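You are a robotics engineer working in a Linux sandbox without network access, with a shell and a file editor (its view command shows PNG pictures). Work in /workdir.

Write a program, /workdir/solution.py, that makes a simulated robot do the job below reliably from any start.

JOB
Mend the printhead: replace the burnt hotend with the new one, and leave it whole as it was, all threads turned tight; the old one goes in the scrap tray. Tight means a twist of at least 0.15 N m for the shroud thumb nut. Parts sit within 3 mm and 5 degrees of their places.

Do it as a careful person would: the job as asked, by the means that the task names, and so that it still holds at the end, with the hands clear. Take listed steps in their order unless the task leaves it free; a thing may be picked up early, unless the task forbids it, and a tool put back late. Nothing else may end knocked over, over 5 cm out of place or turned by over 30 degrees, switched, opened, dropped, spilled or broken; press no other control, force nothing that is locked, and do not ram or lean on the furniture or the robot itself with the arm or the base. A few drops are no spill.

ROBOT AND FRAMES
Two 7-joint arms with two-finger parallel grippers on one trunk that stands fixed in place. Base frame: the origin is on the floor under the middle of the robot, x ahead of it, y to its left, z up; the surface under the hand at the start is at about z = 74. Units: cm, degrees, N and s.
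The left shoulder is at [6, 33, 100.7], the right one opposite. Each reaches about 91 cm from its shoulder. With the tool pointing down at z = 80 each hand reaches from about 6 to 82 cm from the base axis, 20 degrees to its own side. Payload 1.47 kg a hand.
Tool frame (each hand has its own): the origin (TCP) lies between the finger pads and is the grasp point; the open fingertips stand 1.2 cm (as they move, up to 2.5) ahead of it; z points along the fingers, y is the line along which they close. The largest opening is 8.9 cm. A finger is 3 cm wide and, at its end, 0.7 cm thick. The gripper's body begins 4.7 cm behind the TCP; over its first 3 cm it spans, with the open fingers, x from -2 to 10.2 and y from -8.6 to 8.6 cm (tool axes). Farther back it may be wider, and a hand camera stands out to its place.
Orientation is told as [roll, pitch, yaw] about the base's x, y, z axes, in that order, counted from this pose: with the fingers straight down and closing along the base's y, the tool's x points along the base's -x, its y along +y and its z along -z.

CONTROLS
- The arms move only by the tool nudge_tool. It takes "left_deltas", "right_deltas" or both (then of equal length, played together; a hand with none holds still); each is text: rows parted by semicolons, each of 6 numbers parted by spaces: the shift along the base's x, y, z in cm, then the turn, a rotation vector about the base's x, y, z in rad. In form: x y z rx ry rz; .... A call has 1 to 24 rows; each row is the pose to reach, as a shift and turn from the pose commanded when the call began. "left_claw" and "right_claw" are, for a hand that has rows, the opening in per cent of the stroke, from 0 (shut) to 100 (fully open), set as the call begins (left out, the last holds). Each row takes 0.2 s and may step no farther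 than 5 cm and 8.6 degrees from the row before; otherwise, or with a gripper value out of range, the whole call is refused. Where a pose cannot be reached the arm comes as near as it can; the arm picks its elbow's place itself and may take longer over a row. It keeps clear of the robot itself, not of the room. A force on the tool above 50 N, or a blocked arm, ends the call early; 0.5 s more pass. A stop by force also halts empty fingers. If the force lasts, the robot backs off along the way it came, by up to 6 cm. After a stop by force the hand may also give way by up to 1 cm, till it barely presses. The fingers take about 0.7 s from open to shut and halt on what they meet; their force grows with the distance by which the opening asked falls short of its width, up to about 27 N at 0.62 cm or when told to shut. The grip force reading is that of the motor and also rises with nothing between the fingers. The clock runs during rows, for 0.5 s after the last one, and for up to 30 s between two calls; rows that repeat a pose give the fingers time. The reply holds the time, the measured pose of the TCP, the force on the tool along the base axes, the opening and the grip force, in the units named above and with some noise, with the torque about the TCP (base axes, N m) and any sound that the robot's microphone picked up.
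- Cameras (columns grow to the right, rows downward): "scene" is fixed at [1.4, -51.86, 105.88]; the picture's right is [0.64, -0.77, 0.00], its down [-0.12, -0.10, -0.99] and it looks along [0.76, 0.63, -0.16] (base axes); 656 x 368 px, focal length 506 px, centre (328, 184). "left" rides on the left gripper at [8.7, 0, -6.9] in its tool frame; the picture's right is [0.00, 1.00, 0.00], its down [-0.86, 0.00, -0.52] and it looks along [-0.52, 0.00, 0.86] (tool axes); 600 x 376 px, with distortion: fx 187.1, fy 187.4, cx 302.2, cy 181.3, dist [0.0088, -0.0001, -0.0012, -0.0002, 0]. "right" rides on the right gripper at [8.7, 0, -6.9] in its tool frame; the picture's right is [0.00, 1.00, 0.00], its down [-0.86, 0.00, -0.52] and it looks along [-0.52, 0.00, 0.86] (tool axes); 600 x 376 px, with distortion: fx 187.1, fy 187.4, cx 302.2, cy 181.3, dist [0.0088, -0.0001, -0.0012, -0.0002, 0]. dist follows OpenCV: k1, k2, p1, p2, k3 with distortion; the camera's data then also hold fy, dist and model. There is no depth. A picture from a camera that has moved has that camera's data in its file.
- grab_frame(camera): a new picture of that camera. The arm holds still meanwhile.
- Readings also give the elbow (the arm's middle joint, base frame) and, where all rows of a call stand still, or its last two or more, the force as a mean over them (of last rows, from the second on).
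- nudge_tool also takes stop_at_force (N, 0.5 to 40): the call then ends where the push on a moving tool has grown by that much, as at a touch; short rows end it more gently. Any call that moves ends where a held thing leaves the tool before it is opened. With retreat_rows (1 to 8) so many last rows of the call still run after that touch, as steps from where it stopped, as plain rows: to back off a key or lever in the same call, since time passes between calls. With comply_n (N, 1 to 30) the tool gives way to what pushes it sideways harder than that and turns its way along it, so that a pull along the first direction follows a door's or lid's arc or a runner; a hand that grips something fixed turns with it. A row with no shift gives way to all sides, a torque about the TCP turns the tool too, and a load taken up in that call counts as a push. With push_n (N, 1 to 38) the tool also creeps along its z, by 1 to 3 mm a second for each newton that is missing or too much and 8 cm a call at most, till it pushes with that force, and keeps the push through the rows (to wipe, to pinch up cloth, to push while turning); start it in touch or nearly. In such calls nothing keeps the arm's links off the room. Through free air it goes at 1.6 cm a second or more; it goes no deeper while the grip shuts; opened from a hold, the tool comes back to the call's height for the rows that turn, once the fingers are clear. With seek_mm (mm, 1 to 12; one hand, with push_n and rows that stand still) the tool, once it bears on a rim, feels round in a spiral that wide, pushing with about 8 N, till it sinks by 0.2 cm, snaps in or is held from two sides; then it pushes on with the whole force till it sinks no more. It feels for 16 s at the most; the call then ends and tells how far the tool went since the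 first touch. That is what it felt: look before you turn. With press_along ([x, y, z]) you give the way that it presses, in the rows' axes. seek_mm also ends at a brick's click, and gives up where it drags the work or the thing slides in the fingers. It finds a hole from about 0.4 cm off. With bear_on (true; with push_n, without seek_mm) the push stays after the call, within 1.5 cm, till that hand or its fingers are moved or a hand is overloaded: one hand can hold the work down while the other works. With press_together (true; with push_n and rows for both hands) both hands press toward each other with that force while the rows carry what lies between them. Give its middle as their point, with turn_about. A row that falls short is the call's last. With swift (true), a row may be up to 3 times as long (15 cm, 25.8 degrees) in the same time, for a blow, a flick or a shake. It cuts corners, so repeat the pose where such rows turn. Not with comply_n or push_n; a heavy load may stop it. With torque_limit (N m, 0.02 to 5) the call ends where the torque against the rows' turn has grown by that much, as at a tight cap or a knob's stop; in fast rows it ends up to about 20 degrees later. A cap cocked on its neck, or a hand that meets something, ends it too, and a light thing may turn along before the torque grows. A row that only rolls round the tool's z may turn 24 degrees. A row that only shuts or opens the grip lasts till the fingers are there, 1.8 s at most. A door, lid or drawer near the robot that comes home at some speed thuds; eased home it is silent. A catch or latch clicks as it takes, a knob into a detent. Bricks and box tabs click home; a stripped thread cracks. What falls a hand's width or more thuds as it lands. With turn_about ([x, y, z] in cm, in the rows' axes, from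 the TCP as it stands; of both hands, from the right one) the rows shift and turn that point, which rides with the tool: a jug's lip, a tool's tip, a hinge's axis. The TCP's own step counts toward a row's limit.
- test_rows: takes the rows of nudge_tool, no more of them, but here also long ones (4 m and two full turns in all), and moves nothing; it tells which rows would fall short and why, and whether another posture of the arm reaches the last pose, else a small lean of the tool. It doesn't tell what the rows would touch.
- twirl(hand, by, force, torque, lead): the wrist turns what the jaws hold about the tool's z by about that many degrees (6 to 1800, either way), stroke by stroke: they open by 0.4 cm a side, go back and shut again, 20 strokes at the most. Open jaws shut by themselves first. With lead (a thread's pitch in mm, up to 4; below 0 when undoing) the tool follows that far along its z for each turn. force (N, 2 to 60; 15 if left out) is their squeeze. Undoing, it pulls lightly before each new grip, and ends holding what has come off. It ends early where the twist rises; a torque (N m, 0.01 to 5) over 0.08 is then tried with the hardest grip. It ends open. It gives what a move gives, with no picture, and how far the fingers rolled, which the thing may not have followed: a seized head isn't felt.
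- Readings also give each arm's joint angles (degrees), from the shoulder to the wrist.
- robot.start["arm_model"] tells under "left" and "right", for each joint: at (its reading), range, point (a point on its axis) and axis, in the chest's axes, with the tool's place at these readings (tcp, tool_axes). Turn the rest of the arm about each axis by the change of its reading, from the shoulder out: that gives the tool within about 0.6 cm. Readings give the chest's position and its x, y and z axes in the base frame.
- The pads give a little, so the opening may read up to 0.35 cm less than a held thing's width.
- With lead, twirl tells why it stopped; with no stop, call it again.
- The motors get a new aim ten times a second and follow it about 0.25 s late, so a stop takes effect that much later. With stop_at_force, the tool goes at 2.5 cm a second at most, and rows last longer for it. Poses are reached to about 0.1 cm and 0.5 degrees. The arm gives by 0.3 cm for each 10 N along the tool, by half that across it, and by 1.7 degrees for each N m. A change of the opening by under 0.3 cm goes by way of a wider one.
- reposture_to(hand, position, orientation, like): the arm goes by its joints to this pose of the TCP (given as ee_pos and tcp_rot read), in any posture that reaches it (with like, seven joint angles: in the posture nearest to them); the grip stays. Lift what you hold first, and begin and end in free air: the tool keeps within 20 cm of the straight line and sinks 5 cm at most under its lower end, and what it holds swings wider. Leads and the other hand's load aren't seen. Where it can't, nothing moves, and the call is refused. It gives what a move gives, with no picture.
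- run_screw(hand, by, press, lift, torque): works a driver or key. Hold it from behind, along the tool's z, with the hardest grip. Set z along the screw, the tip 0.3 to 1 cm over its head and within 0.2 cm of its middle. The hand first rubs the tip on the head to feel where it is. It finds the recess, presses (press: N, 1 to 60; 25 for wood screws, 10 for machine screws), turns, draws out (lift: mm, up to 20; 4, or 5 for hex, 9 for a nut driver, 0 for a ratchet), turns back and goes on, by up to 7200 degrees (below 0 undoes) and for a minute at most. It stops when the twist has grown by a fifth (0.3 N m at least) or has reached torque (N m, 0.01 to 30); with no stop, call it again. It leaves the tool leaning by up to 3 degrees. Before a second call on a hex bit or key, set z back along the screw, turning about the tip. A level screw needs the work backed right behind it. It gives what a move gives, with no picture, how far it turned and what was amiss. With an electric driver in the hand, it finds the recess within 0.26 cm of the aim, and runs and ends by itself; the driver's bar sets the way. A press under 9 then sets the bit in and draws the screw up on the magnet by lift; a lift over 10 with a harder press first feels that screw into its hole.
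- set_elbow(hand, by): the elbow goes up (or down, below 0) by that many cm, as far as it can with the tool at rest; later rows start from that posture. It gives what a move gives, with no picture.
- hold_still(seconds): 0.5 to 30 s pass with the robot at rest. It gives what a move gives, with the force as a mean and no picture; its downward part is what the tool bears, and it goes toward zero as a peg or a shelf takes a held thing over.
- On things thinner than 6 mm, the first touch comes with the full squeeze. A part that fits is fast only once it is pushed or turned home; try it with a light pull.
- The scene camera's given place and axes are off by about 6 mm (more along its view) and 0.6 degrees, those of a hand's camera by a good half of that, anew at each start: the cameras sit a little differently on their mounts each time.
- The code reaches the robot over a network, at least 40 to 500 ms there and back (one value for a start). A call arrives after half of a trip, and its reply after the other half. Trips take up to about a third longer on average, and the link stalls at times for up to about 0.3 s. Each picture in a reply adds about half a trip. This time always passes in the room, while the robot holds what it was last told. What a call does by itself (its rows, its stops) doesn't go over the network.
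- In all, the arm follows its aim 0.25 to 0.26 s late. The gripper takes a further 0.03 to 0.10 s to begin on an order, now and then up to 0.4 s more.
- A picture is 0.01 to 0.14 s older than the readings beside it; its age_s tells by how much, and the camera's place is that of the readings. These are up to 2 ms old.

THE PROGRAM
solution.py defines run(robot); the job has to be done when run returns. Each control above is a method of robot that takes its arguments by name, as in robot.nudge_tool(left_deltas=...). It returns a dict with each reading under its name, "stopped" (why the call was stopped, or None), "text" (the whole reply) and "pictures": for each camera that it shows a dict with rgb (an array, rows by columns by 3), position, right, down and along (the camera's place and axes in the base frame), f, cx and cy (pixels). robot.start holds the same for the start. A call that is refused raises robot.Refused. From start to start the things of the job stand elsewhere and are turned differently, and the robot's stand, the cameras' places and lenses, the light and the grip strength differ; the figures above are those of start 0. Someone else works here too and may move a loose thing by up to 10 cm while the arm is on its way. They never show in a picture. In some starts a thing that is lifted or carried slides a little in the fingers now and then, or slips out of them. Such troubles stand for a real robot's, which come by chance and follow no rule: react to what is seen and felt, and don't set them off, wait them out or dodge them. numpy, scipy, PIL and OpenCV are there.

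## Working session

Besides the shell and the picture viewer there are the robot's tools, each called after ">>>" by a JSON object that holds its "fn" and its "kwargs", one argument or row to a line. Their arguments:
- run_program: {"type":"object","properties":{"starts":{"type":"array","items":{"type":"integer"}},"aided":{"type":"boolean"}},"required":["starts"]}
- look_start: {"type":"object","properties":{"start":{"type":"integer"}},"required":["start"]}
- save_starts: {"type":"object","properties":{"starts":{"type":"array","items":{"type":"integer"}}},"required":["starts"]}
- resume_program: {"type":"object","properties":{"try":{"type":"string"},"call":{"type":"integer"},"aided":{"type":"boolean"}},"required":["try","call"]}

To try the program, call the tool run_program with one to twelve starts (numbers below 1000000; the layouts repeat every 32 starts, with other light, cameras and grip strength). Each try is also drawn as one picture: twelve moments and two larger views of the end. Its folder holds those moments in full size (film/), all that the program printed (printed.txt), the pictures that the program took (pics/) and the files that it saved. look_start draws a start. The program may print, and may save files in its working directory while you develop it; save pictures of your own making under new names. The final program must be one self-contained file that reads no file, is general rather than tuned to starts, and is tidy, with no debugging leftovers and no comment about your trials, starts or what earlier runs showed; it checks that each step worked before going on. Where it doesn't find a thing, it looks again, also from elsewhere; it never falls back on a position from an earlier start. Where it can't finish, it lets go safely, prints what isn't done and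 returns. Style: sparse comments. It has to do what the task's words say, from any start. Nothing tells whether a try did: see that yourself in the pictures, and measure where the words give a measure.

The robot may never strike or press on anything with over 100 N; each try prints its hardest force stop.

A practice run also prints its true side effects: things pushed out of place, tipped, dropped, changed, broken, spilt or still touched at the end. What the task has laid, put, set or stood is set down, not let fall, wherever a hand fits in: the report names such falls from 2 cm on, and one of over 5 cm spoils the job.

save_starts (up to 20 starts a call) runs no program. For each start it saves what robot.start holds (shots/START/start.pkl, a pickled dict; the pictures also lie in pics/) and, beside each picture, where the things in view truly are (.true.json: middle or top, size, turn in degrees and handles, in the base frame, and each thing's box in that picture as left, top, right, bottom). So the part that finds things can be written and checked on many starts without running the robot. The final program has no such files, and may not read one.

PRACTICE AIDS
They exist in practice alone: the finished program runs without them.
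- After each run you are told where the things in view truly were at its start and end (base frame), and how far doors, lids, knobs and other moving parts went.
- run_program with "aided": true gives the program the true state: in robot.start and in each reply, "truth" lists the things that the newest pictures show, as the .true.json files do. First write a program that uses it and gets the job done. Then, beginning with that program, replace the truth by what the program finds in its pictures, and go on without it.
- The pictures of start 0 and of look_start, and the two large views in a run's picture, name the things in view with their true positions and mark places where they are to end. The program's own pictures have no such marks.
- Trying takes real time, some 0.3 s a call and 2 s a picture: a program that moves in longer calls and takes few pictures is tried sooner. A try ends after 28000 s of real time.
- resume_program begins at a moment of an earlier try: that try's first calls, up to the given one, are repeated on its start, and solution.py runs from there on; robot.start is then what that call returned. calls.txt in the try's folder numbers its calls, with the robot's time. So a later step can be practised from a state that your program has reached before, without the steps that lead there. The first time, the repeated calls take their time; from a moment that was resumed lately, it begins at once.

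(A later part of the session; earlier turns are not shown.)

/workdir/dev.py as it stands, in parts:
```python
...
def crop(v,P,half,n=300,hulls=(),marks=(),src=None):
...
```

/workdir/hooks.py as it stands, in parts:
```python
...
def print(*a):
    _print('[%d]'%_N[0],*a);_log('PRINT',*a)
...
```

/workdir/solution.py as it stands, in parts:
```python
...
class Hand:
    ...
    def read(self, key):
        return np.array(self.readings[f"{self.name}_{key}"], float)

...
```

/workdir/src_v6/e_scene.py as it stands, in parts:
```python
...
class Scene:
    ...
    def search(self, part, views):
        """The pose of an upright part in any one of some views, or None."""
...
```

```bash
cd /workdir && python3 - <<'E'
import re
s=open('src/b_view.py').read().rstrip('\n')+'\n'
open('src/b_view.py','w').write(s)
E
python3 build.py final && python3 -m pyflakes solution.py 2>/dev/null; python3 - <<'E'
import ast,re,collections
s=open('/workdir/solution.py').read()
t=ast.parse(s)
names=collections.Counter(re.findall(r'[A-Za-z_][A-Za-z_0-9]*',s))
for n in ast.walk(t):
    if isinstance(n,(ast.FunctionDef,ast.ClassDef)) and names[n.name]<2: print('unused def',n.name)
    if isinstance(n,ast.Name) and isinstance(n.ctx,ast.Store) and names[n.id]<2: print('unused name',n.id)
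    if isinstance(n,ast.Attribute) and isinstance(n.ctx,ast.Store) and names[n.attr]<2: print('unused attr',n.attr)
    if isinstance(n,(ast.Import,ast.ImportFrom)):
        for a in n.names:
            if names[a.asname or a.name.split('.')[-1]]<2: print('unused import',a.name)
print(max(map(len,s.splitlines())), '\n\n\n\n' in s)
print([l for l in s.splitlines() if len(l)>128])
E
grep -n "self.data\|\.data\b" solution.py hooks.py dev.py | head
```

```text
1476 lines
unused def run
unused attr data
128 False
[]
solution.py:118:        self.data = picture
```

```bash
cd /workdir && for s in 184 185 186 187 188 189 190 191; do echo "== $s"; cat runs/035_start$s/printed.txt | head -20; done; ls runs/035_start184 | head -30
```

```text
== 184
[38] Trying again: TILT.
[61] Trying again: TILT.
[188] The printhead is mended.
== 185
[36] Trying again: TILT.
[59] Trying again: TILT.
[120] Trying again: the new hotend slipped out of the fingers.
[193] Trying again: the thumb nut is not yet in hand.
[228] The printhead is mended.
== 186
[35] Trying again: TILT.
[58] Trying again: TILT.
[159] Trying again: the thumb nut is not yet in hand.
[197] The printhead is mended.
== 187
[38] Trying again: TILT.
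[61] Trying again: TILT.
[215] The printhead is mended.
== 188
[37] Trying again: TILT.
[63] Trying again: TILT.
[190] The printhead is mended.
== 189
[35] Trying again: TILT.
[57] Trying again: TILT.
[154] Trying again: the thumb nut is not yet in hand.
[189] The printhead is mended.
== 190
[35] Trying again: TILT.
[62] Trying again: TILT.
[197] Trying again: the thumb nut is not yet in hand.
[233] The printhead is mended.
== 191
[45] Trying again: TILT.
[71] Trying again: TILT.
[189] Trying again: the thumb nut is not yet in hand.
[238] The printhead is mended.
calls.txt
film
film.png
log.txt
pics
printed.txt
solution.py
step1.pkl
step2.pkl
step3.pkl
step4.pkl
step5.pkl
step6.pkl
step7.pkl
step8.pkl
step9.pkl
truth.pkl
v0005.pkl
v0006.pkl
v0010.pkl
v0012.pkl
v0014.pkl
v0016.pkl
v0018.pkl
v0020.pkl
v0041.pkl
v0043.pkl
v0045.pkl
v0047.pkl
v0064.pkl
```

```bash
cd /workdir && grep -n "data" hooks.py dev.py look.py nutbench.py allbench.py discbench.py mock.py mock2.py | head; cat hooks.py
```

```text
# ======== development hooks (never in the final program)
import pickle as _pk, time as _tm, traceback as _tb, functools as _ft
_N=[0];_JOB=[None];_LOGF=[None]
def _log(*a):
    with open('log.txt','a') as f: f.write(' '.join(map(str,a))+'\n')
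_print=print
def print(*a):
    _print('[%d]'%_N[0],*a);_log('PRINT',*a)
def _r(a,n=2): return np.round(np.asarray(a,float),n).tolist()
def _ps(P): 
    y,t=yaw_and_tilt(P.R if P.R[2,2]<0 else P.R@TOOL_DOWN);t=turn('z',-y)@t;return '%s y%.1f t%s'%(_r(P.p),y,_r(np.degrees(t[:2]),1))
_call=Hand.call
def _call2(self,control,**k):
    _N[0]+=1
    try: return _call(self,control,**k)
    finally:
        r=self.readings;ex={a:b for a,b in k.items() if not a.endswith('deltas') and a!='hand' and not isinstance(b,list)}
        n=len(k.get(self.name+'_deltas','').split(';'))
        _log('%4d %6.1f %s %s'%(_N[0],r['time'],self.name[0],control[:5]),n,_ps(self.pose),'w',self.width,'G',r.get(self.name+'_grasp_force'),'F',_r(r.get(self.name+'_ft_force'),1),'J7',self.read('joint angles')[6],'J',_r(self.read('joint angles')[:3],0),{a.replace('stop_at_','').replace(self.name+'_',''):round(float(b),2) for a,b in ex.items()} or '',r.get('fingers rolled','') if control=='twirl' else '',(r['stopped'] or '')[-150:][:100])
Hand.call=_call2
def _look(self):
    _N[0]+=1
    f=self.robot.grab_frame(camera=self.name);p=f['pictures'][self.name]
    _pk.dump(dict(pic=p,mount=self.mount.copy(),width=self.width,truth=f.get('truth'),tool=tuple(self.pose),hold=self.part and tuple(self.hold)),open('v%04d.pkl'%_N[0],'wb'))
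    _log('%4d look'%_N[0],self.name)
    for t in f.get('truth') or []:
        if 'centre' in t and np.linalg.norm(np.array(t['centre'])-self.pose.p)<(9.5 if self.width<8 else 16) and self.pose.p[2]<92:
            _log('        truth',t['name'],t['centre'],t['yaw'],t.get('tilt'),t.get('foot_top_z'),'in tool',_r(self.pose.local(t['centre'])))
    return View(p,self.mount,self.width)
Hand.look=_look
_fit=fit
def fit(shape,views,start,spread,*a,**k):
    P,s=_fit(shape,views,start,spread,*a,**k)
    if k.get('blurs')==(3,):return P,s
    _log('        fit',shape.colours[0],_ps(P),'moved',_r(P.p-start.p),'score %.2f'%s);return P,s
def _wrap(cls,name,fmt=None):
    f=getattr(cls,name)
    @_ft.wraps(f)
    def g(self,*a,**k):
        t=_tm.process_time();r=f(self,*a,**k);_log('     ==',name,'cpu %.1f'%(_tm.process_time()-t),fmt(self,a,r) if fmt else '');return r
    setattr(cls,name,g)
_wrap(Handling,'plan',lambda s,a,r:(a[0].name,r[0].hand.name,'cost %.1f'%r[0].cost,r[0].grip[2:],'to',_ps(r[1]),r[2]))
_wrap(Job,'seen_hold',lambda s,a,r:_r(r.p))
_wrap(Scene,'recognise',lambda s,a,r:r and (_r(r.p),'x',_r(r.R[:,0]),'z',_r(r.R[:,2])))
_wrap(Scene,'search',lambda s,a,r:r and _ps(r))
_take=Handling.take
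def _take2(self,part,pick):
    _log('     == take',part.name,pick.hand.name,pick.grip[2:],'cost %.1f'%pick.cost);return _take(self,part,pick)
Handling.take=_take2
_wrap(Job,'nut_gap',lambda s,a,r:r)
_wrap(Job,'calibrate',lambda s,a,r:(_ps(s.scene.head),_r(s.main.mount,3)))
_wrap(Job,'survey',lambda s,a,r:(_ps(s.scene.card),s.scene.card_width,[p.pose and _ps(p.pose) for p in (s.scene.tray,s.scene.new)]))
def _state(job):
    sc=job.scene;tp=lambda P:None if P is None else tuple(P);al=sc.parts+[sc.tray]
    return dict(head=tp(sc.head),card=tp(sc.card),cw=sc.card_width,spots=sc.open_spots,main=job.hands.index(job.main),
        parts=[(tp(p.pose),p.seated,p.missing) for p in al],hands=[(h.mount.copy(),h.part and al.index(h.part),tp(h.hold)) for h in job.hands])
def _restore(job,d):
    sc=job.scene;tp=lambda P:None if P is None else Pose(*P);al=sc.parts+[sc.tray]
    sc.place_head(tp(d['head']));sc.card=tp(d['card']);sc.card_width=d['cw'];sc.open_spots=d['spots']
    for p,(a,b,c) in zip(al,d['parts']):p.pose,p.seated,p.missing=tp(a),b,c
    for h,(m,i,H) in zip(job.hands,d['hands']):h.mount[:]=m;h.part=None if i is None else al[i];h.grip=h.part and h.part.grips[0];h.hold=tp(H)
_attempt=Job.attempt;_STEP=[0]
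def _attempt2(self,step,*a):
    _STEP[0]+=1
    if RESUME:
        if _STEP[0]<RESUME['step']: return
        if _STEP[0]==RESUME['step']:
            _restore(self,RESUME['state']);_N[0]=RESUME['n']-1;self.main.call('hold_still',seconds=0.5)
    if _STEP[0]>STOP_AFTER or _STEP[0] in SKIP: return
    _log('STEP',_STEP[0],step.__name__,'after call',_N[0],'real %.0f'%(_tm.time()-_T0))
    _pk.dump(dict(step=_STEP[0],n=_N[0],state=_state(self)),open('step%d.pkl'%_STEP[0],'wb'))
    return _attempt(self,step,*a)
Job.attempt=_attempt2
_T0=_tm.time()
_run=run
def run(robot):
    if 'truth' in robot.start:_pk.dump(robot.start['truth'],open('truth.pkl','wb'))
    try:_run(robot)
    except Exception: _log(_tb.format_exc());raise
    _log('END real %.0f'%(_tm.time()-_T0))
_wrap(Scene,'find_fins',lambda s,a,r:(round(float(r[0]),3),_ps(r[1])))
```

```bash
cd /workdir && sed -i '/self.data = picture/d' src/b_view.py && python3 build.py final && cp solution.py final_v6.py
```

```text
1475 lines
```

>>> {"fn": "run_program", "kwargs": {
  "starts": [200,201,202,203,204,205,206,207,208,209,210,211],
  "aided": false
}}

```text
start 200: the program ran to its end; ended at 978 s after 165 calls; force stops 0; side effects: none; picture: runs/036_start200/film.png
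truly, at the start (base frame, cm): new hotend middle [70.5, 6.6, 75.2], turned -169.0 degrees; fan shroud middle [66.5, 15.5, 79.1], turned -90.0 degrees; shroud thumb nut middle [66.5, 20.3, 80.4], turned -90.0 degrees; shroud thumb nut middle [66.5, 10.7, 80.4], turned -90.0 degrees; burnt hotend middle [66.2, 15.5, 78.0], turned -90.0 degrees; scrap top [65.5, -5.5, 74.4], turned -88.0 degrees; scrap tray middle [65.5, -5.5, 75.4], turned -88.0 degrees
truly, at the end (base frame, cm): new hotend middle [66.2, 15.6, 78.0], turned -90.0 degrees; fan shroud middle [66.5, 15.4, 79.1], turned -90.0 degrees; shroud thumb nut middle [66.5, 20.3, 80.4], turned -93.0 degrees; shroud thumb nut middle [66.5, 10.7, 80.4], turned -87.0 degrees; burnt hotend middle [65.1, -5.6, 75.5], turned -90.0 degrees; scrap top [65.5, -5.5, 74.4], turned -88.0 degrees
The printhead is mended.

start 201: the program ran to its end; ended at 924 s after 162 calls; force stops 0; side effects: none; picture: runs/036_start201/film.png
truly, at the start (base frame, cm): new hotend middle [60.5, -6.0, 75.1], turned 22.0 degrees; fan shroud middle [66.5, 5.5, 79.1], turned -90.0 degrees; shroud thumb nut middle [66.5, 10.3, 80.4], turned -90.0 degrees; shroud thumb nut middle [66.5, 0.7, 80.4], turned -90.0 degrees; burnt hotend middle [66.2, 5.5, 78.0], turned -90.0 degrees; scrap top [60.9, -23.3, 74.4], turned -28.0 degrees; scrap tray middle [60.9, -23.3, 75.4], turned -28.0 degrees
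truly, at the end (base frame, cm): new hotend middle [66.2, 5.5, 78.0], turned -90.0 degrees; fan shroud middle [66.5, 5.4, 79.1], turned -90.0 degrees; shroud thumb nut middle [66.5, 10.3, 80.4], turned -91.0 degrees; shroud thumb nut middle [66.5, 0.7, 80.4], turned -94.0 degrees; burnt hotend middle [60.4, -23.1, 75.5], turned -120.0 degrees; scrap top [60.9, -23.3, 74.4], turned -28.0 degrees; stepper driver module middle [44.2, 55.0, 75.9], turned -90.0 degrees; scrap tray middle [60.9, -23.3, 75.4], turned -28.0 degrees; stepper driver module middle [48.4, 55.0, 75.9], turned 90.0 degrees; stepper driver module middle [44.2, 59.5, 75.9], turned 90.0 degrees; stepper driver module middle [48.4, 59.5, 75.9], turned -90.0 degrees; bed relay middle [52.6, 59.5, 76.0], turned -90.0 degrees; stepper driver module middle [44.2, 64.0, 75.9], turned -90.0 degrees; terminal plug middle [56.8, 59.5, 75.8], turned -90.0 degrees; terminal plug middle [52.6, 64.0, 75.8], turned -90.0 degrees
The printhead is mended.

start 202: the program ran to its end; ended at 979 s after 188 calls; force stops 0; side effects: none; picture: runs/036_start202/film.png
truly, at the start (base frame, cm): new hotend middle [70.7, 34.6, 75.1], turned 62.0 degrees; fan shroud middle [71.5, 20.5, 79.1], turned -90.0 degrees; shroud thumb nut middle [71.5, 25.3, 80.4], turned -90.0 degrees; shroud thumb nut middle [71.5, 15.7, 80.4], turned -90.0 degrees; burnt hotend middle [71.2, 20.5, 78.0], turned -90.0 degrees; scrap top [67.3, -0.9, 74.4], turned -43.0 degrees; scrap tray middle [67.3, -0.9, 75.4], turned -43.0 degrees
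truly, at the end (base frame, cm): new hotend middle [71.2, 20.5, 78.0], turned -90.0 degrees; fan shroud middle [71.5, 20.4, 79.1], turned -90.0 degrees; shroud thumb nut middle [71.5, 25.3, 80.4], turned -102.0 degrees; shroud thumb nut middle [71.5, 15.7, 80.4], turned -103.0 degrees; burnt hotend middle [67.1, -0.8, 75.5], turned -135.0 degrees; scrap top [67.3, -0.9, 74.4], turned -43.0 degrees
Trying again: the thumb nut slipped out of the fingers.
Trying again: the thumb nut is not yet in hand.
The printhead is mended.

start 203: the program ran to its end; ended at 1032 s after 202 calls; force stops 0; side effects: none; picture: runs/036_start203/film.png
truly, at the start (base frame, cm): new hotend middle [61.5, -15.3, 75.1], turned 1.0 degrees; fan shroud middle [66.5, 10.5, 79.1], turned -90.0 degrees; shroud thumb nut middle [66.5, 15.3, 80.4], turned -90.0 degrees; shroud thumb nut middle [66.5, 5.7, 80.4], turned -90.0 degrees; burnt hotend middle [66.2, 10.5, 78.0], turned -90.0 degrees; scrap top [79.9, -9.9, 74.4], turned -120.0 degrees
truly, at the end (base frame, cm): new hotend middle [66.2, 10.5, 78.0], turned -90.0 degrees; fan shroud middle [66.5, 10.4, 79.1], turned -90.0 degrees; shroud thumb nut middle [66.5, 15.3, 80.4], turned -92.0 degrees; shroud thumb nut middle [66.5, 5.7, 80.4], turned -152.0 degrees; burnt hotend middle [79.3, -10.1, 75.5], turned 120.0 degrees; scrap top [79.9, -9.9, 74.4], turned -120.0 degrees
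Trying again: the fingers did not get hold of the fan shroud.
Trying again: the fan shroud has shifted in the fingers.
The printhead is mended.

start 204: the program ran to its end; ended at 918 s after 137 calls; force stops 0; side effects: none; picture: runs/036_start204/film.png
truly, at the start (base frame, cm): new hotend middle [61.0, 24.5, 75.1], turned -146.0 degrees; fan shroud middle [66.5, 10.5, 79.1], turned -90.0 degrees; shroud thumb nut middle [66.5, 15.3, 80.4], turned -90.0 degrees; shroud thumb nut middle [66.5, 5.7, 80.4], turned -90.0 degrees; burnt hotend middle [66.2, 10.5, 78.0], turned -90.0 degrees; scrap top [61.5, -8.0, 74.4], turned 170.0 degrees; scrap tray middle [61.5, -8.0, 75.4], turned 170.0 degrees
truly, at the end (base frame, cm): new hotend middle [66.2, 10.6, 78.0], turned -90.0 degrees; fan shroud middle [66.5, 10.4, 79.1], turned -90.0 degrees; shroud thumb nut middle [66.5, 15.3, 80.4], turned -98.0 degrees; shroud thumb nut middle [66.5, 5.7, 80.4], turned -91.0 degrees; burnt hotend middle [61.4, -8.3, 75.5], turned -30.0 degrees; scrap top [61.5, -8.0, 74.4], turned 170.0 degrees; scrap tray middle [61.5, -8.0, 75.4], turned 170.0 degrees
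The printhead is mended.

start 205: the program ran to its end; ended at 953 s after 159 calls; force stops 0; side effects: none; picture: runs/036_start205/film.png
truly, at the start (base frame, cm): new hotend middle [60.4, -8.1, 75.1], turned 0.0 degrees; fan shroud middle [66.5, 5.5, 79.1], turned -90.0 degrees; shroud thumb nut middle [66.5, 10.3, 80.4], turned -90.0 degrees; shroud thumb nut middle [66.5, 0.7, 80.4], turned -90.0 degrees; burnt hotend middle [66.2, 5.5, 78.0], turned -90.0 degrees; scrap top [72.7, -17.5, 74.4], turned -95.0 degrees; scrap tray middle [72.7, -17.5, 75.4], turned -95.0 degrees
truly, at the end (base frame, cm): new hotend middle [66.2, 5.5, 78.0], turned -90.0 degrees; fan shroud middle [66.5, 5.4, 79.1], turned -90.0 degrees; shroud thumb nut middle [66.5, 10.3, 80.4], turned -98.0 degrees; shroud thumb nut middle [66.5, 0.7, 80.4], turned -95.0 degrees; burnt hotend middle [72.2, -17.4, 75.5], turned -121.0 degrees; scrap top [72.7, -17.5, 74.4], turned -95.0 degrees
The printhead is mended.

start 206: the program ran to its end; ended at 930 s after 168 calls; force stops 0; side effects: none; picture: runs/036_start206/film.png
truly, at the start (base frame, cm): new hotend middle [63.8, 24.8, 75.1], turned -160.0 degrees; fan shroud middle [66.5, 10.5, 79.1], turned -90.0 degrees; shroud thumb nut middle [66.5, 15.3, 80.4], turned -90.0 degrees; shroud thumb nut middle [66.5, 5.7, 80.4], turned -90.0 degrees; burnt hotend middle [66.2, 10.5, 78.0], turned -90.0 degrees; scrap top [65.6, -16.7, 74.4], turned -158.0 degrees; scrap tray middle [65.6, -16.7, 75.4], turned -158.0 degrees; stepper driver module middle [44.2, 60.0, 75.9], turned -90.0 degrees; stepper driver module middle [48.4, 60.0, 75.9], turned 90.0 degrees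; flat fuse middle [52.6, 60.0, 75.7], turned -90.0 degrees
truly, at the end (base frame, cm): new hotend middle [66.2, 10.5, 78.0], turned -90.0 degrees; fan shroud middle [66.5, 10.4, 79.1], turned -90.0 degrees; shroud thumb nut middle [66.5, 15.3, 80.4], turned -90.0 degrees; shroud thumb nut middle [66.5, 5.7, 80.4], turned -88.0 degrees; burnt hotend middle [65.7, -16.0, 75.5], turned -180.0 degrees; scrap top [65.6, -16.7, 74.4], turned -158.0 degrees; scrap tray middle [65.6, -16.7, 75.4], turned -158.0 degrees
The printhead is mended.

start 207: the program ran to its end; ended at 913 s after 157 calls; force stops 0; side effects: none; picture: runs/036_start207/film.png
truly, at the start (base frame, cm): new hotend middle [52.8, -1.4, 75.1], turned 108.0 degrees; fan shroud middle [66.5, 5.5, 79.1], turned -90.0 degrees; shroud thumb nut middle [66.5, 10.3, 80.4], turned -90.0 degrees; shroud thumb nut middle [66.5, 0.7, 80.4], turned -90.0 degrees; burnt hotend middle [66.2, 5.5, 78.0], turned -90.0 degrees; scrap top [64.4, -13.8, 74.4], turned -81.0 degrees; scrap tray middle [64.4, -13.8, 75.4], turned -81.0 degrees
truly, at the end (base frame, cm): new hotend middle [66.2, 5.5, 78.0], turned -90.0 degrees; fan shroud middle [66.5, 5.4, 79.1], turned -90.0 degrees; shroud thumb nut middle [66.5, 10.3, 80.4], turned -89.0 degrees; shroud thumb nut middle [66.5, 0.7, 80.4], turned -117.0 degrees; burnt hotend middle [63.9, -14.0, 75.5], turned -90.0 degrees; scrap top [64.4, -13.8, 74.4], turned -81.0 degrees; scrap tray middle [64.4, -13.8, 75.4], turned -81.0 degrees
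The printhead is mended.

start 208: the program ran to its end; ended at 911 s after 143 calls; force stops 0; side effects: none; picture: runs/036_start208/film.png
truly, at the start (base frame, cm): new hotend middle [57.4, 27.3, 75.1], turned -114.0 degrees; fan shroud middle [66.5, 15.5, 79.1], turned -90.0 degrees; shroud thumb nut middle [66.5, 20.3, 80.4], turned -90.0 degrees; shroud thumb nut middle [66.5, 10.7, 80.4], turned -90.0 degrees; burnt hotend middle [66.2, 15.5, 78.0], turned -90.0 degrees; scrap top [57.6, -7.9, 74.4], turned 114.0 degrees; scrap tray middle [57.6, -7.9, 75.4], turned 114.0 degrees
truly, at the end (base frame, cm): new hotend middle [66.2, 15.5, 78.0], turned -90.0 degrees; fan shroud middle [66.5, 15.4, 79.1], turned -90.0 degrees; shroud thumb nut middle [66.5, 20.3, 80.4], turned -101.0 degrees; shroud thumb nut middle [66.5, 10.7, 80.4], turned -88.0 degrees; burnt hotend middle [57.2, -8.1, 75.5], turned -90.0 degrees; scrap top [57.6, -7.9, 74.4], turned 114.0 degrees; scrap tray middle [57.6, -7.9, 75.4], turned 114.0 degrees
The printhead is mended.

start 209: the program ran to its end; ended at 917 s after 159 calls; force stops 0; side effects: none; picture: runs/036_start209/film.png
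truly, at the start (base frame, cm): new hotend middle [57.0, -3.5, 75.1], turned 41.0 degrees; fan shroud middle [66.5, 0.5, 79.1], turned -90.0 degrees; shroud thumb nut middle [66.5, 5.3, 80.4], turned -90.0 degrees; shroud thumb nut middle [66.5, -4.3, 80.4], turned -90.0 degrees; burnt hotend middle [66.2, 0.5, 78.0], turned -90.0 degrees; scrap top [62.1, -18.3, 74.4], turned -40.0 degrees; stepper driver module middle [44.2, 50.0, 75.9], turned -90.0 degrees; stepper driver module middle [48.4, 50.0, 75.9], turned 90.0 degrees; flat fuse middle [52.6, 50.0, 75.7], turned -90.0 degrees; scrap tray middle [62.1, -18.3, 75.4], turned -40.0 degrees
truly, at the end (base frame, cm): new hotend middle [66.2, 0.5, 78.0], turned -90.0 degrees; fan shroud middle [66.5, 0.4, 79.1], turned -90.0 degrees; shroud thumb nut middle [66.5, 5.3, 80.4], turned -92.0 degrees; shroud thumb nut middle [66.5, -4.3, 80.4], turned -90.0 degrees; burnt hotend middle [61.9, -19.0, 75.5], turned -60.0 degrees; scrap top [62.1, -18.3, 74.4], turned -40.0 degrees; scrap tray middle [62.1, -18.3, 75.4], turned -40.0 degrees; stepper driver module middle [44.2, 59.0, 75.9], turned -90.0 degrees
The printhead is mended.

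start 210: the program ran to its end; ended at 926 s after 164 calls; force stops 0; side effects: none; picture: runs/036_start210/film.png
truly, at the start (base frame, cm): new hotend middle [58.6, -18.0, 75.1], turned -102.0 degrees; fan shroud middle [66.5, 0.5, 79.1], turned -90.0 degrees; shroud thumb nut middle [66.5, 5.3, 80.4], turned -90.0 degrees; shroud thumb nut middle [66.5, -4.3, 80.4], turned -90.0 degrees; burnt hotend middle [66.2, 0.5, 78.0], turned -90.0 degrees; scrap top [71.0, -18.9, 74.4], turned -88.0 degrees
truly, at the end (base frame, cm): new hotend middle [66.2, 0.5, 78.0], turned -90.0 degrees; fan shroud middle [66.5, 0.4, 79.1], turned -90.0 degrees; shroud thumb nut middle [66.5, 5.3, 80.4], turned -119.0 degrees; shroud thumb nut middle [66.5, -4.3, 80.4], turned -91.0 degrees; burnt hotend middle [70.6, -18.8, 75.5], turned -90.0 degrees; scrap top [71.0, -18.9, 74.4], turned -88.0 degrees; stepper driver module middle [44.2, 50.0, 75.9], turned -90.0 degrees; stepper driver module middle [48.4, 50.0, 75.9], turned 90.0 degrees; stepper driver module middle [44.2, 54.5, 75.9], turned 90.0 degrees; stepper driver module middle [48.4, 54.5, 75.9], turned -90.0 degrees; bed relay middle [52.6, 54.5, 76.0], turned -90.0 degrees; stepper driver module middle [44.2, 59.0, 75.9], turned -90.0 degrees; terminal plug middle [56.8, 54.5, 75.8], turned -90.0 degrees; terminal plug middle [52.6, 59.0, 75.8], turned -90.0 degrees; memory stick middle [56.8, 59.0, 76.3], turned -90.0 degrees; scrap tray middle [71.0, -18.9, 75.4], turned -88.0 degrees
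The printhead is mended.

start 211: the program ran to its end; ended at 885 s after 138 calls; force stops 0; side effects: none; picture: runs/036_start211/film.png
truly, at the start (base frame, cm): new hotend middle [52.0, 9.5, 75.1], turned 144.0 degrees; fan shroud middle [66.5, 10.5, 79.1], turned -90.0 degrees; shroud thumb nut middle [66.5, 15.3, 80.4], turned -90.0 degrees; shroud thumb nut middle [66.5, 5.7, 80.4], turned -90.0 degrees; burnt hotend middle [66.2, 10.5, 78.0], turned -90.0 degrees; scrap top [61.9, -14.5, 74.4], turned -69.0 degrees; scrap tray middle [61.9, -14.5, 75.4], turned -69.0 degrees
truly, at the end (base frame, cm): new hotend middle [66.2, 10.5, 78.0], turned -90.0 degrees; fan shroud middle [66.5, 10.4, 79.1], turned -90.0 degrees; shroud thumb nut middle [66.5, 15.3, 80.4], turned -91.0 degrees; shroud thumb nut middle [66.5, 5.7, 80.4], turned -88.0 degrees; burnt hotend middle [61.3, -13.1, 75.5], turned -150.0 degrees; scrap top [61.9, -14.5, 74.4], turned -69.0 degrees; scrap tray middle [61.9, -14.5, 75.4], turned -69.0 degrees
The printhead is mended.
```

```bash
cd /workdir; ls runs/036_start203; for s in 203 210 207 200; do echo == $s; grep -n -i "twirl" runs/036_start$s/calls.txt | cut -c1-330; done
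```

```text
calls.txt
film
film.png
pics
printed.txt
solution.py
== 203
26:26 107.2 s twirl
27:27 180.7 s twirl
28:28 211.3 s twirl
40:40 302.0 s twirl
41:41 375.6 s twirl
42:42 433.2 s twirl
179:179 767.8 s twirl
180:180 842.4 s twirl
195:195 922.5 s twirl
196:196 990.2 s twirl
197:197 1022.2 s twirl
== 210
25:25 107.2 s twirl
26:26 181.3 s twirl
27:27 212.2 s twirl
40:40 303.5 s twirl
41:41 377.1 s twirl
42:42 407.3 s twirl
137:137 638.1 s twirl
138:138 706.4 s twirl
139:139 730.1 s twirl
156:156 812.1 s twirl
157:157 881.7 s twirl
158:158 915.5 s twirl
== 207
26:26 108.5 s twirl
27:27 182.9 s twirl
28:28 213.3 s twirl
41:41 304.8 s twirl
42:42 378.8 s twirl
43:43 409.4 s twirl
134:134 640.1 s twirl
135:135 709.0 s twirl
136:136 733.4 s twirl
149:149 811.9 s twirl
150:150 879.2 s twirl
151:151 903.3 s twirl
== 200
28:28 119.1 s twirl
29:29 193.2 s twirl
30:30 223.6 s twirl
42:42 317.5 s twirl
43:43 392.9 s twirl
44:44 423.8 s twirl
140:140 698.4 s twirl
141:141 780.8 s twirl
158:158 869.1 s twirl
159:159 937.2 s twirl
160:160 967.3 s twirl
```

View /workdir/runs/036_start203/film.png

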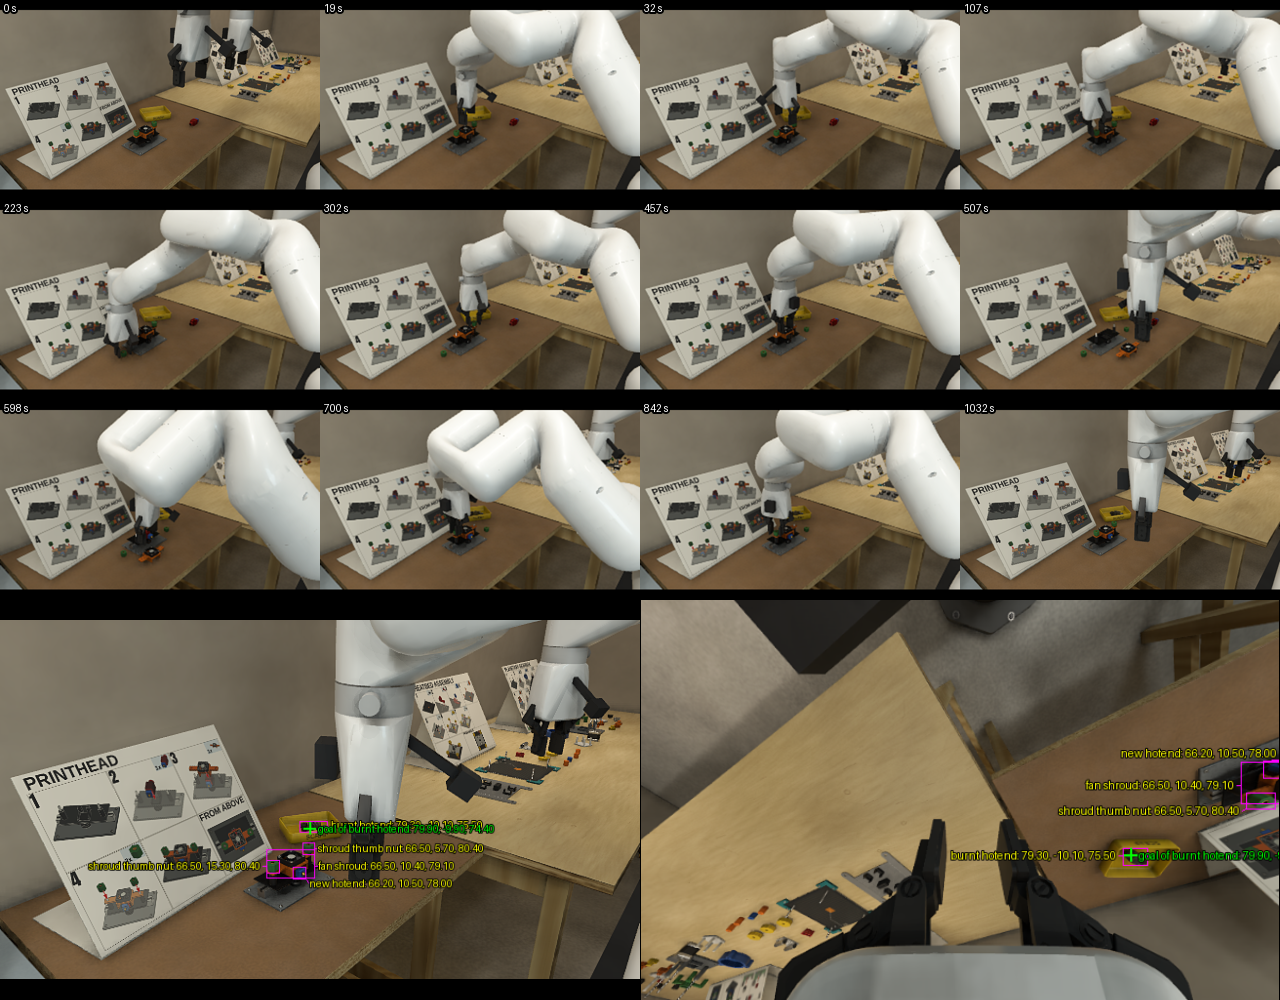

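```bash
cd /workdir && python3 - <<'E'
import glob,re
for d in sorted(glob.glob('runs/03[345]_start*')):
    L=open(d+'/log.txt').read().splitlines()
    i=next(k for k,l in enumerate(L) if l.startswith('STEP 8'))
    out=[]
    for k,l in enumerate(L[i:]):
        if ' twirl ' in l:
            m=re.search(r"G (\S+).*?(\{.*\}) (\S+) ?(.*)",l)
            out.append('%s%s'%(m.group(3),'*' if 'torque asked' in l else ('' if not m.group(4) else '?'+m.group(4)[:20])) + ('' if "'torque': 0.22" in l else '@'+re.search(r"'torque': ([\d.]+)",l).group(1)))
        if 'nut_gap' in l:
            ys=[x.split(']')[1].split()[0] for x in L[i+k-6:i+k] if 'truth shroud thumb nut' in x]
            out.append('gap%s yaw%s |'%(l.split()[-1][:5],ys))
    print(d[5:],' '.join(out))
E
```

```text
Traceback (most recent call last):
  File "<stdin>", line 9, in <module>
AttributeError: 'NoneType' object has no attribute 'group'
```

```bash
cd /workdir && grep -n "twirl" runs/035_start184/log.txt | cut -c1-260 | tail -8; grep -n -B6 "nut_gap" runs/035_start184/log.txt | cut -c1-220
```

```text
126:  52  411.4 l twirl 1 [71.54, 15.71, 82.95] y-30.3 t[-0.3, -0.3] w 3.23 G 0.1 F [0.5, -0.1, 0.9] J7 155.1 J [28.0, 52.0, -23.0] {'by': -1800.0, 'lead': -0.8, 'force': 40.0} -900.0 
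127:  53  442.2 l twirl 1 [71.53, 15.74, 83.59] y-30.3 t[-0.1, -0.4] w 2.21 G 28.0 F [0.1, -0.5, -1.1] J7 155.0 J [28.0, 52.0, -23.0] {'by': -1800.0, 'lead': -0.8, 'force': 40.0} -360.0 it has come off its thread and is still held
305: 148  696.8 l twirl 1 [71.59, 25.29, 82.91] y-0.6 t[0.5, -0.5] w 3.28 G 0.1 F [0.6, 0.4, -0.2] J7 -159.7 J [-14.0, 50.0, 32.0] {'by': 1800.0, 'lead': 0.8, 'force': 20.0, 'torque': 0.22} 1170.0 
306: 149  782.7 l twirl 1 [71.48, 25.34, 82.72] y66.3 t[-0.3, -0.9] w 3.28 G 0.0 F [0.5, -0.3, -0.4] J7 -98.0 J [-6.0, 47.0, 19.0] {'by': 1190.0, 'lead': 0.8, 'force': 20.0, 'torque': 0.22} 1061.0 
307: 150  794.0 l twirl 1 [71.51, 25.37, 82.71] y55.5 t[-0.1, -1.0] w 3.28 G 0.0 F [-0.5, 0.3, -0.3] J7 -108.0 J [-7.0, 47.0, 21.0] {'by': 200.0, 'lead': 0.8, 'force': 20.0, 'torque': 0.22} 2.0 the twist at the wrist rose to the torque asked for
384: 183  924.1 l twirl 1 [71.48, 15.72, 82.82] y-10.2 t[0.2, -0.3] w 3.23 G 0.1 F [-0.6, 0.0, -0.1] J7 -162.8 J [-3.0, 54.0, 31.0] {'by': 1800.0, 'lead': 0.8, 'force': 20.0, 'torque': 0.22} 1000.0 
385: 184  991.9 l twirl 1 [71.46, 15.75, 82.72] y-10.1 t[-0.5, -0.3] w 3.23 G 0.1 F [-0.5, 0.3, -0.7] J7 -162.9 J [-4.0, 54.0, 32.0] {'by': 1360.0, 'lead': 0.8, 'force': 20.0, 'torque': 0.22} 1080.0 
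386: 185 1014.7 l twirl 1 [71.48, 15.8, 82.67] y115.3 t[0.1, 0.8] w 3.27 G 0.1 F [0.9, -0.3, 0.6] J7 -46.1 J [8.0, 50.0, 10.0] {'by': 280.0, 'lead': 0.8, 'force': 20.0, 'torque': 0.22} 87.0 the twist at the wrist rose to the torque asked for
308- 151  795.5 l nudge 3 [71.51, 25.42, 84.72] y55.5 t[-0.1, -1.0] w 3.28 G 0.1 F [-0.6, -0.5, -0.3] J7 -108.4 J [-7.0, 46.0, 22.0]   
309- 152  797.9 l nudge 8 [71.53, 25.35, 85.48] y89.8 t[0.2, -0.1] w 5.18 G 0.1 F [-0.3, -0.2, -0.2] J7 -77.2 J [-4.0, 45.0, 16.0] {'claw': 58.76}  
310- 153 look left
311-        truth new hotend [71.2, 20.5, 78.0] -90.0 0 [76.9, 79.1] in tool [4.86, 0.29, 7.47]
312-        truth fan shroud [71.5, 20.4, 79.1] -90.0 0 [77.7, 80.5] in tool [4.96, -0.01, 6.37]
313-        truth shroud thumb nut [71.5, 25.3, 80.4] 70.0 0 [79.5, 81.2] in tool [0.06, 0.01, 5.08]
314:     == nut_gap cpu 0.0 4.440892098500626e-16
--
387- 186 1016.0 l nudge 3 [71.49, 15.78, 84.75] y115.3 t[0.1, 0.8] w 3.27 G 0.0 F [0.0, 0.5, 0.8] J7 -46.2 J [8.0, 49.0, 11.0]   
388- 187 1018.2 l nudge 7 [71.35, 15.71, 85.43] y90.1 t[-0.1, 0.1] w 5.3 G 0.0 F [0.5, 0.3, -0.1] J7 -69.4 J [6.0, 49.0, 15.0] {'claw': 58.76}  
389- 188 look left
390-        truth new hotend [71.2, 20.5, 78.0] -90.0 0 [76.9, 79.1] in tool [-4.8, 0.15, 7.42]
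391-        truth fan shroud [71.5, 20.4, 79.1] -90.0 0 [77.7, 80.5] in tool [-4.7, -0.15, 6.32]
392-        truth shroud thumb nut [71.5, 15.7, 80.4] -67.0 0 [79.5, 81.2] in tool [0.0, -0.14, 5.03]
393:     == nut_gap cpu 0.0 0.020000000000000462
```

```bash
cd /workdir && cat > /tmp/tw.py <<'E'
import glob,re,sys
for d in sorted(glob.glob('runs/%s_start*'%sys.argv[1])):
    L=open(d+'/log.txt').read().splitlines()
    i=next(k for k,l in enumerate(L) if l.startswith('STEP 8'))
    out=[]
    for k,l in enumerate(L[i:]):
        if ' l twirl ' in l:
            m=re.search(r"G (\S+).*?(\{.*\}) (\S*) ?(.*)",l)
            if not m: out.append('??');continue
            t=re.search(r"'torque': ([\d.]+)",l)
            out.append('%s%s'%(m.group(3),'*' if 'torque asked' in l else ('' if not m.group(4) else '?'+m.group(4)[:20])) + ('' if not t or t.group(1)=='0.22' else '@'+t.group(1)))
        if 'nut_gap' in l:
            ys=[x.split(']')[1].split()[0] for x in L[i+k-6:i+k] if 'truth shroud thumb nut' in x]
            out.append('gap%s yaw%s |'%(l.split()[-1][:5],ys))
    print(d[5:],' '.join(out))
E
python3 /tmp/tw.py '03[345]'
```

```text
033_start132 ?? ?? ?? gap4.440 yaw['-79.0'] | ?? ?? ?? gap-0.01 yaw['-95.0'] |
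033_start133 ?? ?? ?? gap0.020 yaw['-92.0'] | ?? ?? ?? gap-0.02 yaw['-100.0'] |
033_start135 ?? ?? ?? gap0.030 yaw['-86.0'] | ?? ?? ?? gap0.040 yaw['-94.0'] |
033_start137 ?? ?? ?? gap4.440 yaw['-93.0'] | ?? ?? gap0.010 yaw['-91.0'] |
033_start139 ?? ?? gap0.030 yaw['-90.0'] | ?? ?? ?? gap0.010 yaw['-88.0'] |
033_start140 ?? ?? ?? gap0.030 yaw['-92.0'] | ?? ?? ?? gap0.010 yaw['-90.0'] |
033_start142 ?? ?? ?? gap4.440 yaw['-99.0'] | ?? ?? ?? gap-0.02 yaw['-90.0'] |
033_start143 ?? ?? ?? gap-0.03 yaw['-105.0'] | ?? ?? ?? gap4.440 yaw['-86.0'] |
033_start144 ?? ?? ?? gap-0.00 yaw['-81.0'] | ?? ?? ?? gap0.010 yaw['-92.0'] |
033_start145 ?? ?? gap-0.00 yaw['-93.0'] | ?? ?? ?? gap-0.00 yaw['-87.0'] |
033_start146 ?? ?? ?? gap-0.00 yaw['-91.0'] | ?? ?? ?? gap-0.04 yaw['-115.0'] |
033_start147 ?? ?? gap-0.02 yaw['-110.0'] | ?? ?? gap-0.00 yaw['-82.0'] |
034_start160 ?? ?? gap-0.03 yaw['-91.0'] | ?? ?? gap0.020 yaw['-93.0'] |
034_start161 ?? ?? ?? gap-0.02 yaw['-86.0'] | ?? ?? ?? gap-0.02 yaw['-88.0'] |
034_start162 ?? ?? ?? gap4.440 yaw['-109.0'] | ?? ?? ?? gap0.010 yaw['-86.0'] |
034_start163 ?? ?? gap0.010 yaw['-95.0'] | ?? ?? gap0.020 yaw['-87.0'] |
034_start166 ?? ?? ?? gap0.010 yaw['-84.0'] | ?? ?? ?? gap4.440 yaw['-93.0'] |
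034_start168 ?? ?? ?? gap0.030 yaw['-88.0'] | ?? ?? ?? gap4.440 yaw['-88.0'] |
034_start170 ?? ?? ?? gap0.020 yaw['-88.0'] | ?? ?? ?? ?? gap0.010 yaw['-95.0'] |
034_start173 ?? ?? ?? gap-0.00 yaw['-88.0'] | ?? ?? ?? gap0.010 yaw['-89.0'] |
034_start180 ?? ?? gap-0.00 yaw['-92.0'] | ?? ?? ?? gap-0.01 yaw['-84.0'] |
034_start181 ?? ?? ?? gap-0.02 yaw['-97.0'] | ?? ?? gap-0.01 yaw['-110.0'] |
034_start182 ?? ?? ?? gap0.010 yaw['-91.0'] | ?? ?? gap-0.01 yaw['92.0'] |
034_start183 ?? ?? ?? ?? gap0.030 yaw['115.0'] | ?? ?? ?? ?? ?? ?? ?? gap0.010 yaw['4.0'] |
035_start184 1170.0 1061.0 2.0* gap4.440 yaw['70.0'] | 1000.0 1080.0 87.0* gap0.020 yaw['-67.0'] |
035_start185 1170.0 1031.0* gap0.010 yaw['29.0'] | 1000.0 1070.0 115.0* gap-0.02 yaw['-80.0'] |
035_start186 990.0 1080.0 290.0 37.0* gap4.440 yaw['68.0'] | 1000.0 1080.0 86.0* gap0.040 yaw['-14.0'] |
035_start187 1190.0 996.0* gap0.030 yaw['-68.0'] | 1190.0 980.0* gap0.020 yaw['-56.0'] |
035_start188 1000.0 1080.0 86.0* gap-0.02 yaw['74.0'] | 1010.0 1080.0 85.0* gap-0.00 yaw['-91.0'] |
035_start189 1010.0 1080.0 98.0* gap-0.01 yaw['86.0'] | 1010.0 1080.0 100.0* gap0.030 yaw['-31.0'] |
035_start190 1000.0 1080.0 243.0* gap-0.01 yaw['-63.0'] | 1010.0 1070.0 100.0* gap4.440 yaw['-56.0'] |
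035_start191 1010.0 1080.0 86.0* gap0.030 yaw['108.0'] | 1010.0 1080.0 98.0* gap4.440 yaw['-55.0'] |
```

```bash
cd /workdir && cat > /tmp/tw.py <<'E'
import glob,re,sys
import numpy as np
for d in sorted(glob.glob('runs/%s_start*'%sys.argv[1])):
    L=open(d+'/log.txt').read().splitlines()
    i=next((k for k,l in enumerate(L) if l.startswith('STEP 8')),None)
    if i is None: continue
    out=[]
    G=[float(m.group(1)) for l in L for m in [re.search(r' l .* G ([\d.]+)',l)] if m]
    for k,l in enumerate(L[i:]):
        if ' l twirl ' in l:
            m=re.search(r"(\{.*\}) (\S*) ?(.*)",l)
            t=re.search(r"'torque': ([\d.]+)",l)
            out.append('%s%s'%(m.group(2),'*' if 'torque asked' in l else ('' if not m.group(3) else '?'+m.group(3)[:20])) + ('' if not t or t.group(1)=='0.22' else '@'+t.group(1)))
        if 'nut_gap' in l: out.append('|')
    print(d[5:],'G',max(G) if G else None,' '.join(out))
E
python3 /tmp/tw.py '03[345]'; grep -n "twirl" runs/034_start183/log.txt | cut -c1-250 | tail -12
```

```text
033_start132 G None 1000.0 1070.0 111.0* | 1000.0 1080.0 125.0* |
033_start133 G None 990.0 1080.0 87.0* | 1000.0 1080.0 86.0* |
033_start135 G None 1010.0 1070.0 85.0* | 1010.0 1080.0 146.0* |
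033_start137 G None 1190.0 900.0 101.0* | 1190.0 980.0* |
033_start139 G None 1190.0 996.0* | 1010.0 1080.0 98.0* |
033_start140 G None 1000.0 1080.0 242.0* | 1010.0 1080.0 85.0* |
033_start142 G None 1000.0 1080.0 86.0* | 1010.0 1080.0 85.0* |
033_start143 G None 1000.0 1080.0 122.0* | 1010.0 1080.0 97.0* |
033_start144 G None 1000.0 1080.0 111.0* | 1010.0 1080.0 84.0* |
033_start145 G None 1190.0 980.0* | 1010.0 1080.0 87.0* |
033_start146 G None 1010.0 1080.0 97.0* | 1010.0 1080.0 87.0* |
033_start147 G None 1180.0 980.0* | 1190.0 980.0* |
034_start160 G None 1180.0 990.0* | 1190.0 991.0* |
034_start161 G None 1000.0 1080.0 87.0* | 1190.0 900.0 87.0* |
034_start162 G None 1010.0 1070.0 86.0* | 1010.0 1080.0 86.0* |
034_start163 G None 1170.0 1016.0* | 1180.0 1005.0* |
034_start166 G None 1010.0 1080.0 97.0* | 1190.0 900.0 98.0* |
034_start168 G None 1000.0 1080.0 86.0* | 1010.0 900.0 250.0* |
034_start170 G None 990.0 1080.0 122.0* | 1000.0 1080.0 85.0?it turns too hard, o 2.0* |
034_start173 G None 1000.0 1090.0 86.0* | 1010.0 1080.0 87.0* |
034_start180 G None 1170.0 1017.0* | 1000.0 1070.0 111.0* |
034_start181 G None 1000.0 1080.0 87.0* | 1190.0 991.0* |
034_start182 G None 1000.0 1080.0 98.0* | 1190.0 980.0* |
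034_start183 G None 1180.0 1080.0 181.0?it turns too hard, o 174.0* | 1180.0 1090.0 200.0 200.0 200.0 120.0@0.19 2.0*@0.17 |
035_start184 G 28.6 1170.0 1061.0 2.0* | 1000.0 1080.0 87.0* |
035_start185 G 28.5 1170.0 1031.0* | 1000.0 1070.0 115.0* |
035_start186 G 28.9 990.0 1080.0 290.0 37.0* | 1000.0 1080.0 86.0* |
035_start187 G 28.5 1190.0 996.0* | 1190.0 980.0* |
035_start188 G 28.7 1000.0 1080.0 86.0* | 1010.0 1080.0 85.0* |
035_start189 G 28.4 1010.0 1080.0 98.0* | 1010.0 1080.0 100.0* |
035_start190 G 28.5 1000.0 1080.0 243.0* | 1010.0 1070.0 100.0* |
035_start191 G 28.5 1010.0 1080.0 86.0* | 1010.0 1080.0 98.0* |
117:  45  406.6 l twirl 1 [66.47, 5.74, 83.48] y-30.9 t[-0.5, -0.4] w 2.22 F [0.5, -0.2, 0.4] J7 163.1 J [39.0, 48.0, -24.0] {'by': -1800.0, 'lead': -0.8, 'force': 40.0} -360.0 it has come off its thread and is still held
605: 305  943.0 l twirl 1 [66.49, 15.3, 82.99] y-10.3 t[0.7, 0.7] w 3.3 F [1.0, 0.4, -0.4] J7 -159.4 J [-7.0, 45.0, 32.0] {'by': 1800.0, 'lead': 0.8, 'force': 20.0, 'torque': 0.22} 1180.0 
606: 306 1011.7 l twirl 1 [66.51, 15.24, 82.89] y-10.5 t[0.9, 0.3] w 3.3 F [0.0, -0.2, 0.1] J7 -158.3 J [-8.0, 45.0, 34.0] {'by': 1180.0, 'lead': 0.8, 'force': 20.0, 'torque': 0.22} 1080.0 
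607: 307 1052.3 l twirl 1 [66.5, 15.27, 82.88] y158.9 t[-0.9, -0.5] w 3.3 F [0.2, 0.7, -0.4] J7 -2.3 J [14.0, 40.0, 4.0] {'by': 200.0, 'lead': 0.8, 'force': 20.0, 'torque': 0.22} 181.0 it turns too hard, or the strokes slip, at about 0.18 N m
608: 308 1085.4 l twirl 1 [66.52, 15.28, 82.88] y143.9 t[-0.4, -0.7] w 3.31 F [0.4, 0.3, -0.8] J7 -16.3 J [12.0, 40.0, 7.0] {'by': 200.0, 'lead': 0.8, 'force': 20.0, 'torque': 0.22} 174.0 the twist at the wrist rose to the torque asked for
791: 399 1325.4 l twirl 1 [66.52, 5.74, 82.93] y-11.2 t[-0.9, -0.3] w 3.28 F [1.0, -0.5, 0.7] J7 -154.3 J [4.0, 51.0, 32.0] {'by': 1800.0, 'lead': 0.8, 'force': 20.0, 'torque': 0.22} 1180.0 
792: 400 1394.5 l twirl 1 [66.51, 5.74, 82.93] y-21.4 t[-0.8, -0.1] w 3.28 F [0.4, 0.9, 0.2] J7 -163.1 J [2.0, 52.0, 35.0] {'by': 1180.0, 'lead': 0.8, 'force': 20.0, 'torque': 0.22} 1090.0 
793: 401 1419.5 l twirl 1 [66.48, 5.74, 82.97] y138.8 t[0.4, 0.4] w 3.36 F [-0.4, -0.3, 1.1] J7 -14.4 J [19.0, 47.0, 7.0] {'by': 200.0, 'lead': 0.8, 'force': 20.0, 'torque': 0.22} 200.0 
794: 402 1444.4 l twirl 1 [66.49, 5.75, 82.9] y112.6 t[0.4, 0.4] w 3.32 F [0.2, -0.5, 0.2] J7 -38.6 J [16.0, 47.0, 12.0] {'by': 200.0, 'lead': 0.8, 'force': 20.0, 'torque': 0.22} 200.0 
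795: 403 1471.2 l twirl 1 [66.44, 5.76, 82.94] y92.7 t[0.2, 0.6] w 3.41 F [-0.3, -0.1, 1.0] J7 -57.0 J [14.0, 48.0, 16.0] {'by': 200.0, 'lead': 0.8, 'force': 20.0, 'torque': 0.22} 200.0 
796: 404 1495.8 l twirl 1 [66.48, 5.76, 82.97] y85.1 t[-0.0, 0.8] w 3.31 F [-0.1, -0.4, -0.9] J7 -64.2 J [13.0, 48.0, 17.0] {'by': 120.0, 'lead': 0.8, 'force': 40.0, 'torque': 0.19} 120.0 
797: 405 1507.3 l twirl 1 [66.49, 5.78, 82.98] y81.4 t[-0.1, 0.7] w 3.31 F [0.2, 0.3, -0.2] J7 -67.6 J [13.0, 48.0, 17.0] {'by': 120.0, 'lead': 0.8, 'force': 40.0, 'torque': 0.17} 2.0 the twist at the wrist rose to the torque asked for
```

```bash
cd /workdir && ls runs/036_start203/pics | tr '\n' ' '; sed -n 112,160p runs/036_start203/calls.txt | tr '\n' ';'
```

```text
000_left.json 000_left.png 000_right.json 000_right.png 000_scene.json 000_scene.png 006_left.json 006_left.png 007_right.json 007_right.png 012_left.json 012_left.png 015_left.json 015_left.png 017_left.json 017_left.png 020_left.json 020_left.png 022_left.json 022_left.png 025_left.json 025_left.png 047_left.json 047_left.png 065_left.json 065_left.png 078_left.json 078_left.png 096_right.json 096_right.png 103_right.json 103_right.png 109_right.json 109_right.png 110_right.json 110_right.png 118_left.json 118_left.png 122_left.json 122_left.png 125_left.json 125_left.png 133_left.json 133_left.png 135_left.json 135_left.png 142_left.json 142_left.png 144_left.json 144_left.png 146_left.json 146_left.png 149_left.json 149_left.png 152_left.json 152_left.png 156_left.json 156_left.png 158_left.json 158_left.png 166_left.json 166_left.png 168_left.json 168_left.png 170_left.json 170_left.png 172_left.json 172_left.png 174_left.json 174_left.png 177_left.json 177_left.png 182_left.json 182_left.png 184_left.json 184_left.png 189_left.json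 189_left.png 191_left.json 191_left.png 196_left.json 196_left.png 198_left.json 198_left.png 209_left.json 209_left.png 211_left.json 211_left.png 216_left.json 216_left.png 218_left.json 218_left.png 228_left.json 228_left.png 112 574.9 s nudge_tool;113 575.0 s grab_frame;114 577.9 s nudge_tool;115 578.0 s grab_frame;116 579.4 s nudge_tool;117 581.8 s nudge_tool;118 583.3 s nudge_tool;119 584.7 s nudge_tool;120 586.3 s nudge_tool;121 588.2 s nudge_tool;122 588.3 s grab_frame;123 590.5 s nudge_tool;124 590.6 s grab_frame;125 594.3 s nudge_tool;126 594.5 s grab_frame;127 598.2 s nudge_tool;128 598.3 s grab_frame;129 611.0 s nudge_tool;130 612.2 s nudge_tool;131 612.4 s grab_frame;132 613.8 s nudge_tool;133 616.2 s nudge_tool;134 617.6 s nudge_tool;135 617.8 s grab_frame;136 622.1 s nudge_tool;137 622.2 s grab_frame;138 625.8 s nudge_tool;139 626.6 s nudge_tool;140 628.4 s nudge_tool;141 629.8 s nudge_tool;142 631.0 s nudge_tool;143 632.6 s nudge_tool;144 632.8 s grab_frame;145 634.8 s nudge_tool;146 634.9 s grab_frame;147 636.8 s nudge_tool;148 637.0 s grab_frame;149 640.7 s nudge_tool;150 640.8 s grab_frame;151 644.6 s nudge_tool;152 644.7 s grab_frame;153 658.9 s nudge_tool;154 660.3 s nudge_tool;155 660.4 s grab_frame;156 661.8 s nudge_tool;157 664.3 s nudge_tool;158 666.0 s nudge_tool;159 666.1 s grab_frame;160 670.2 s nudge_tool;
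```

```bash
cd /workdir && python3 - <<'E'
from PIL import Image, ImageDraw
names=['135','142','144','146','149','152','156','158','166','168','170','172']
W,H=400,300
im=Image.new('RGB',(W*4,H*3))
for i,n in enumerate(names):
    p=Image.open(f'runs/036_start203/pics/{n}_left.png').convert('RGB').crop((100,40,500,340))
    ImageDraw.Draw(p).text((4,4),n,fill=(255,255,0))
    im.paste(p,(i%4*W,i//4*H))
im.save('v/a.png')
E
```

```text
(no output)
```

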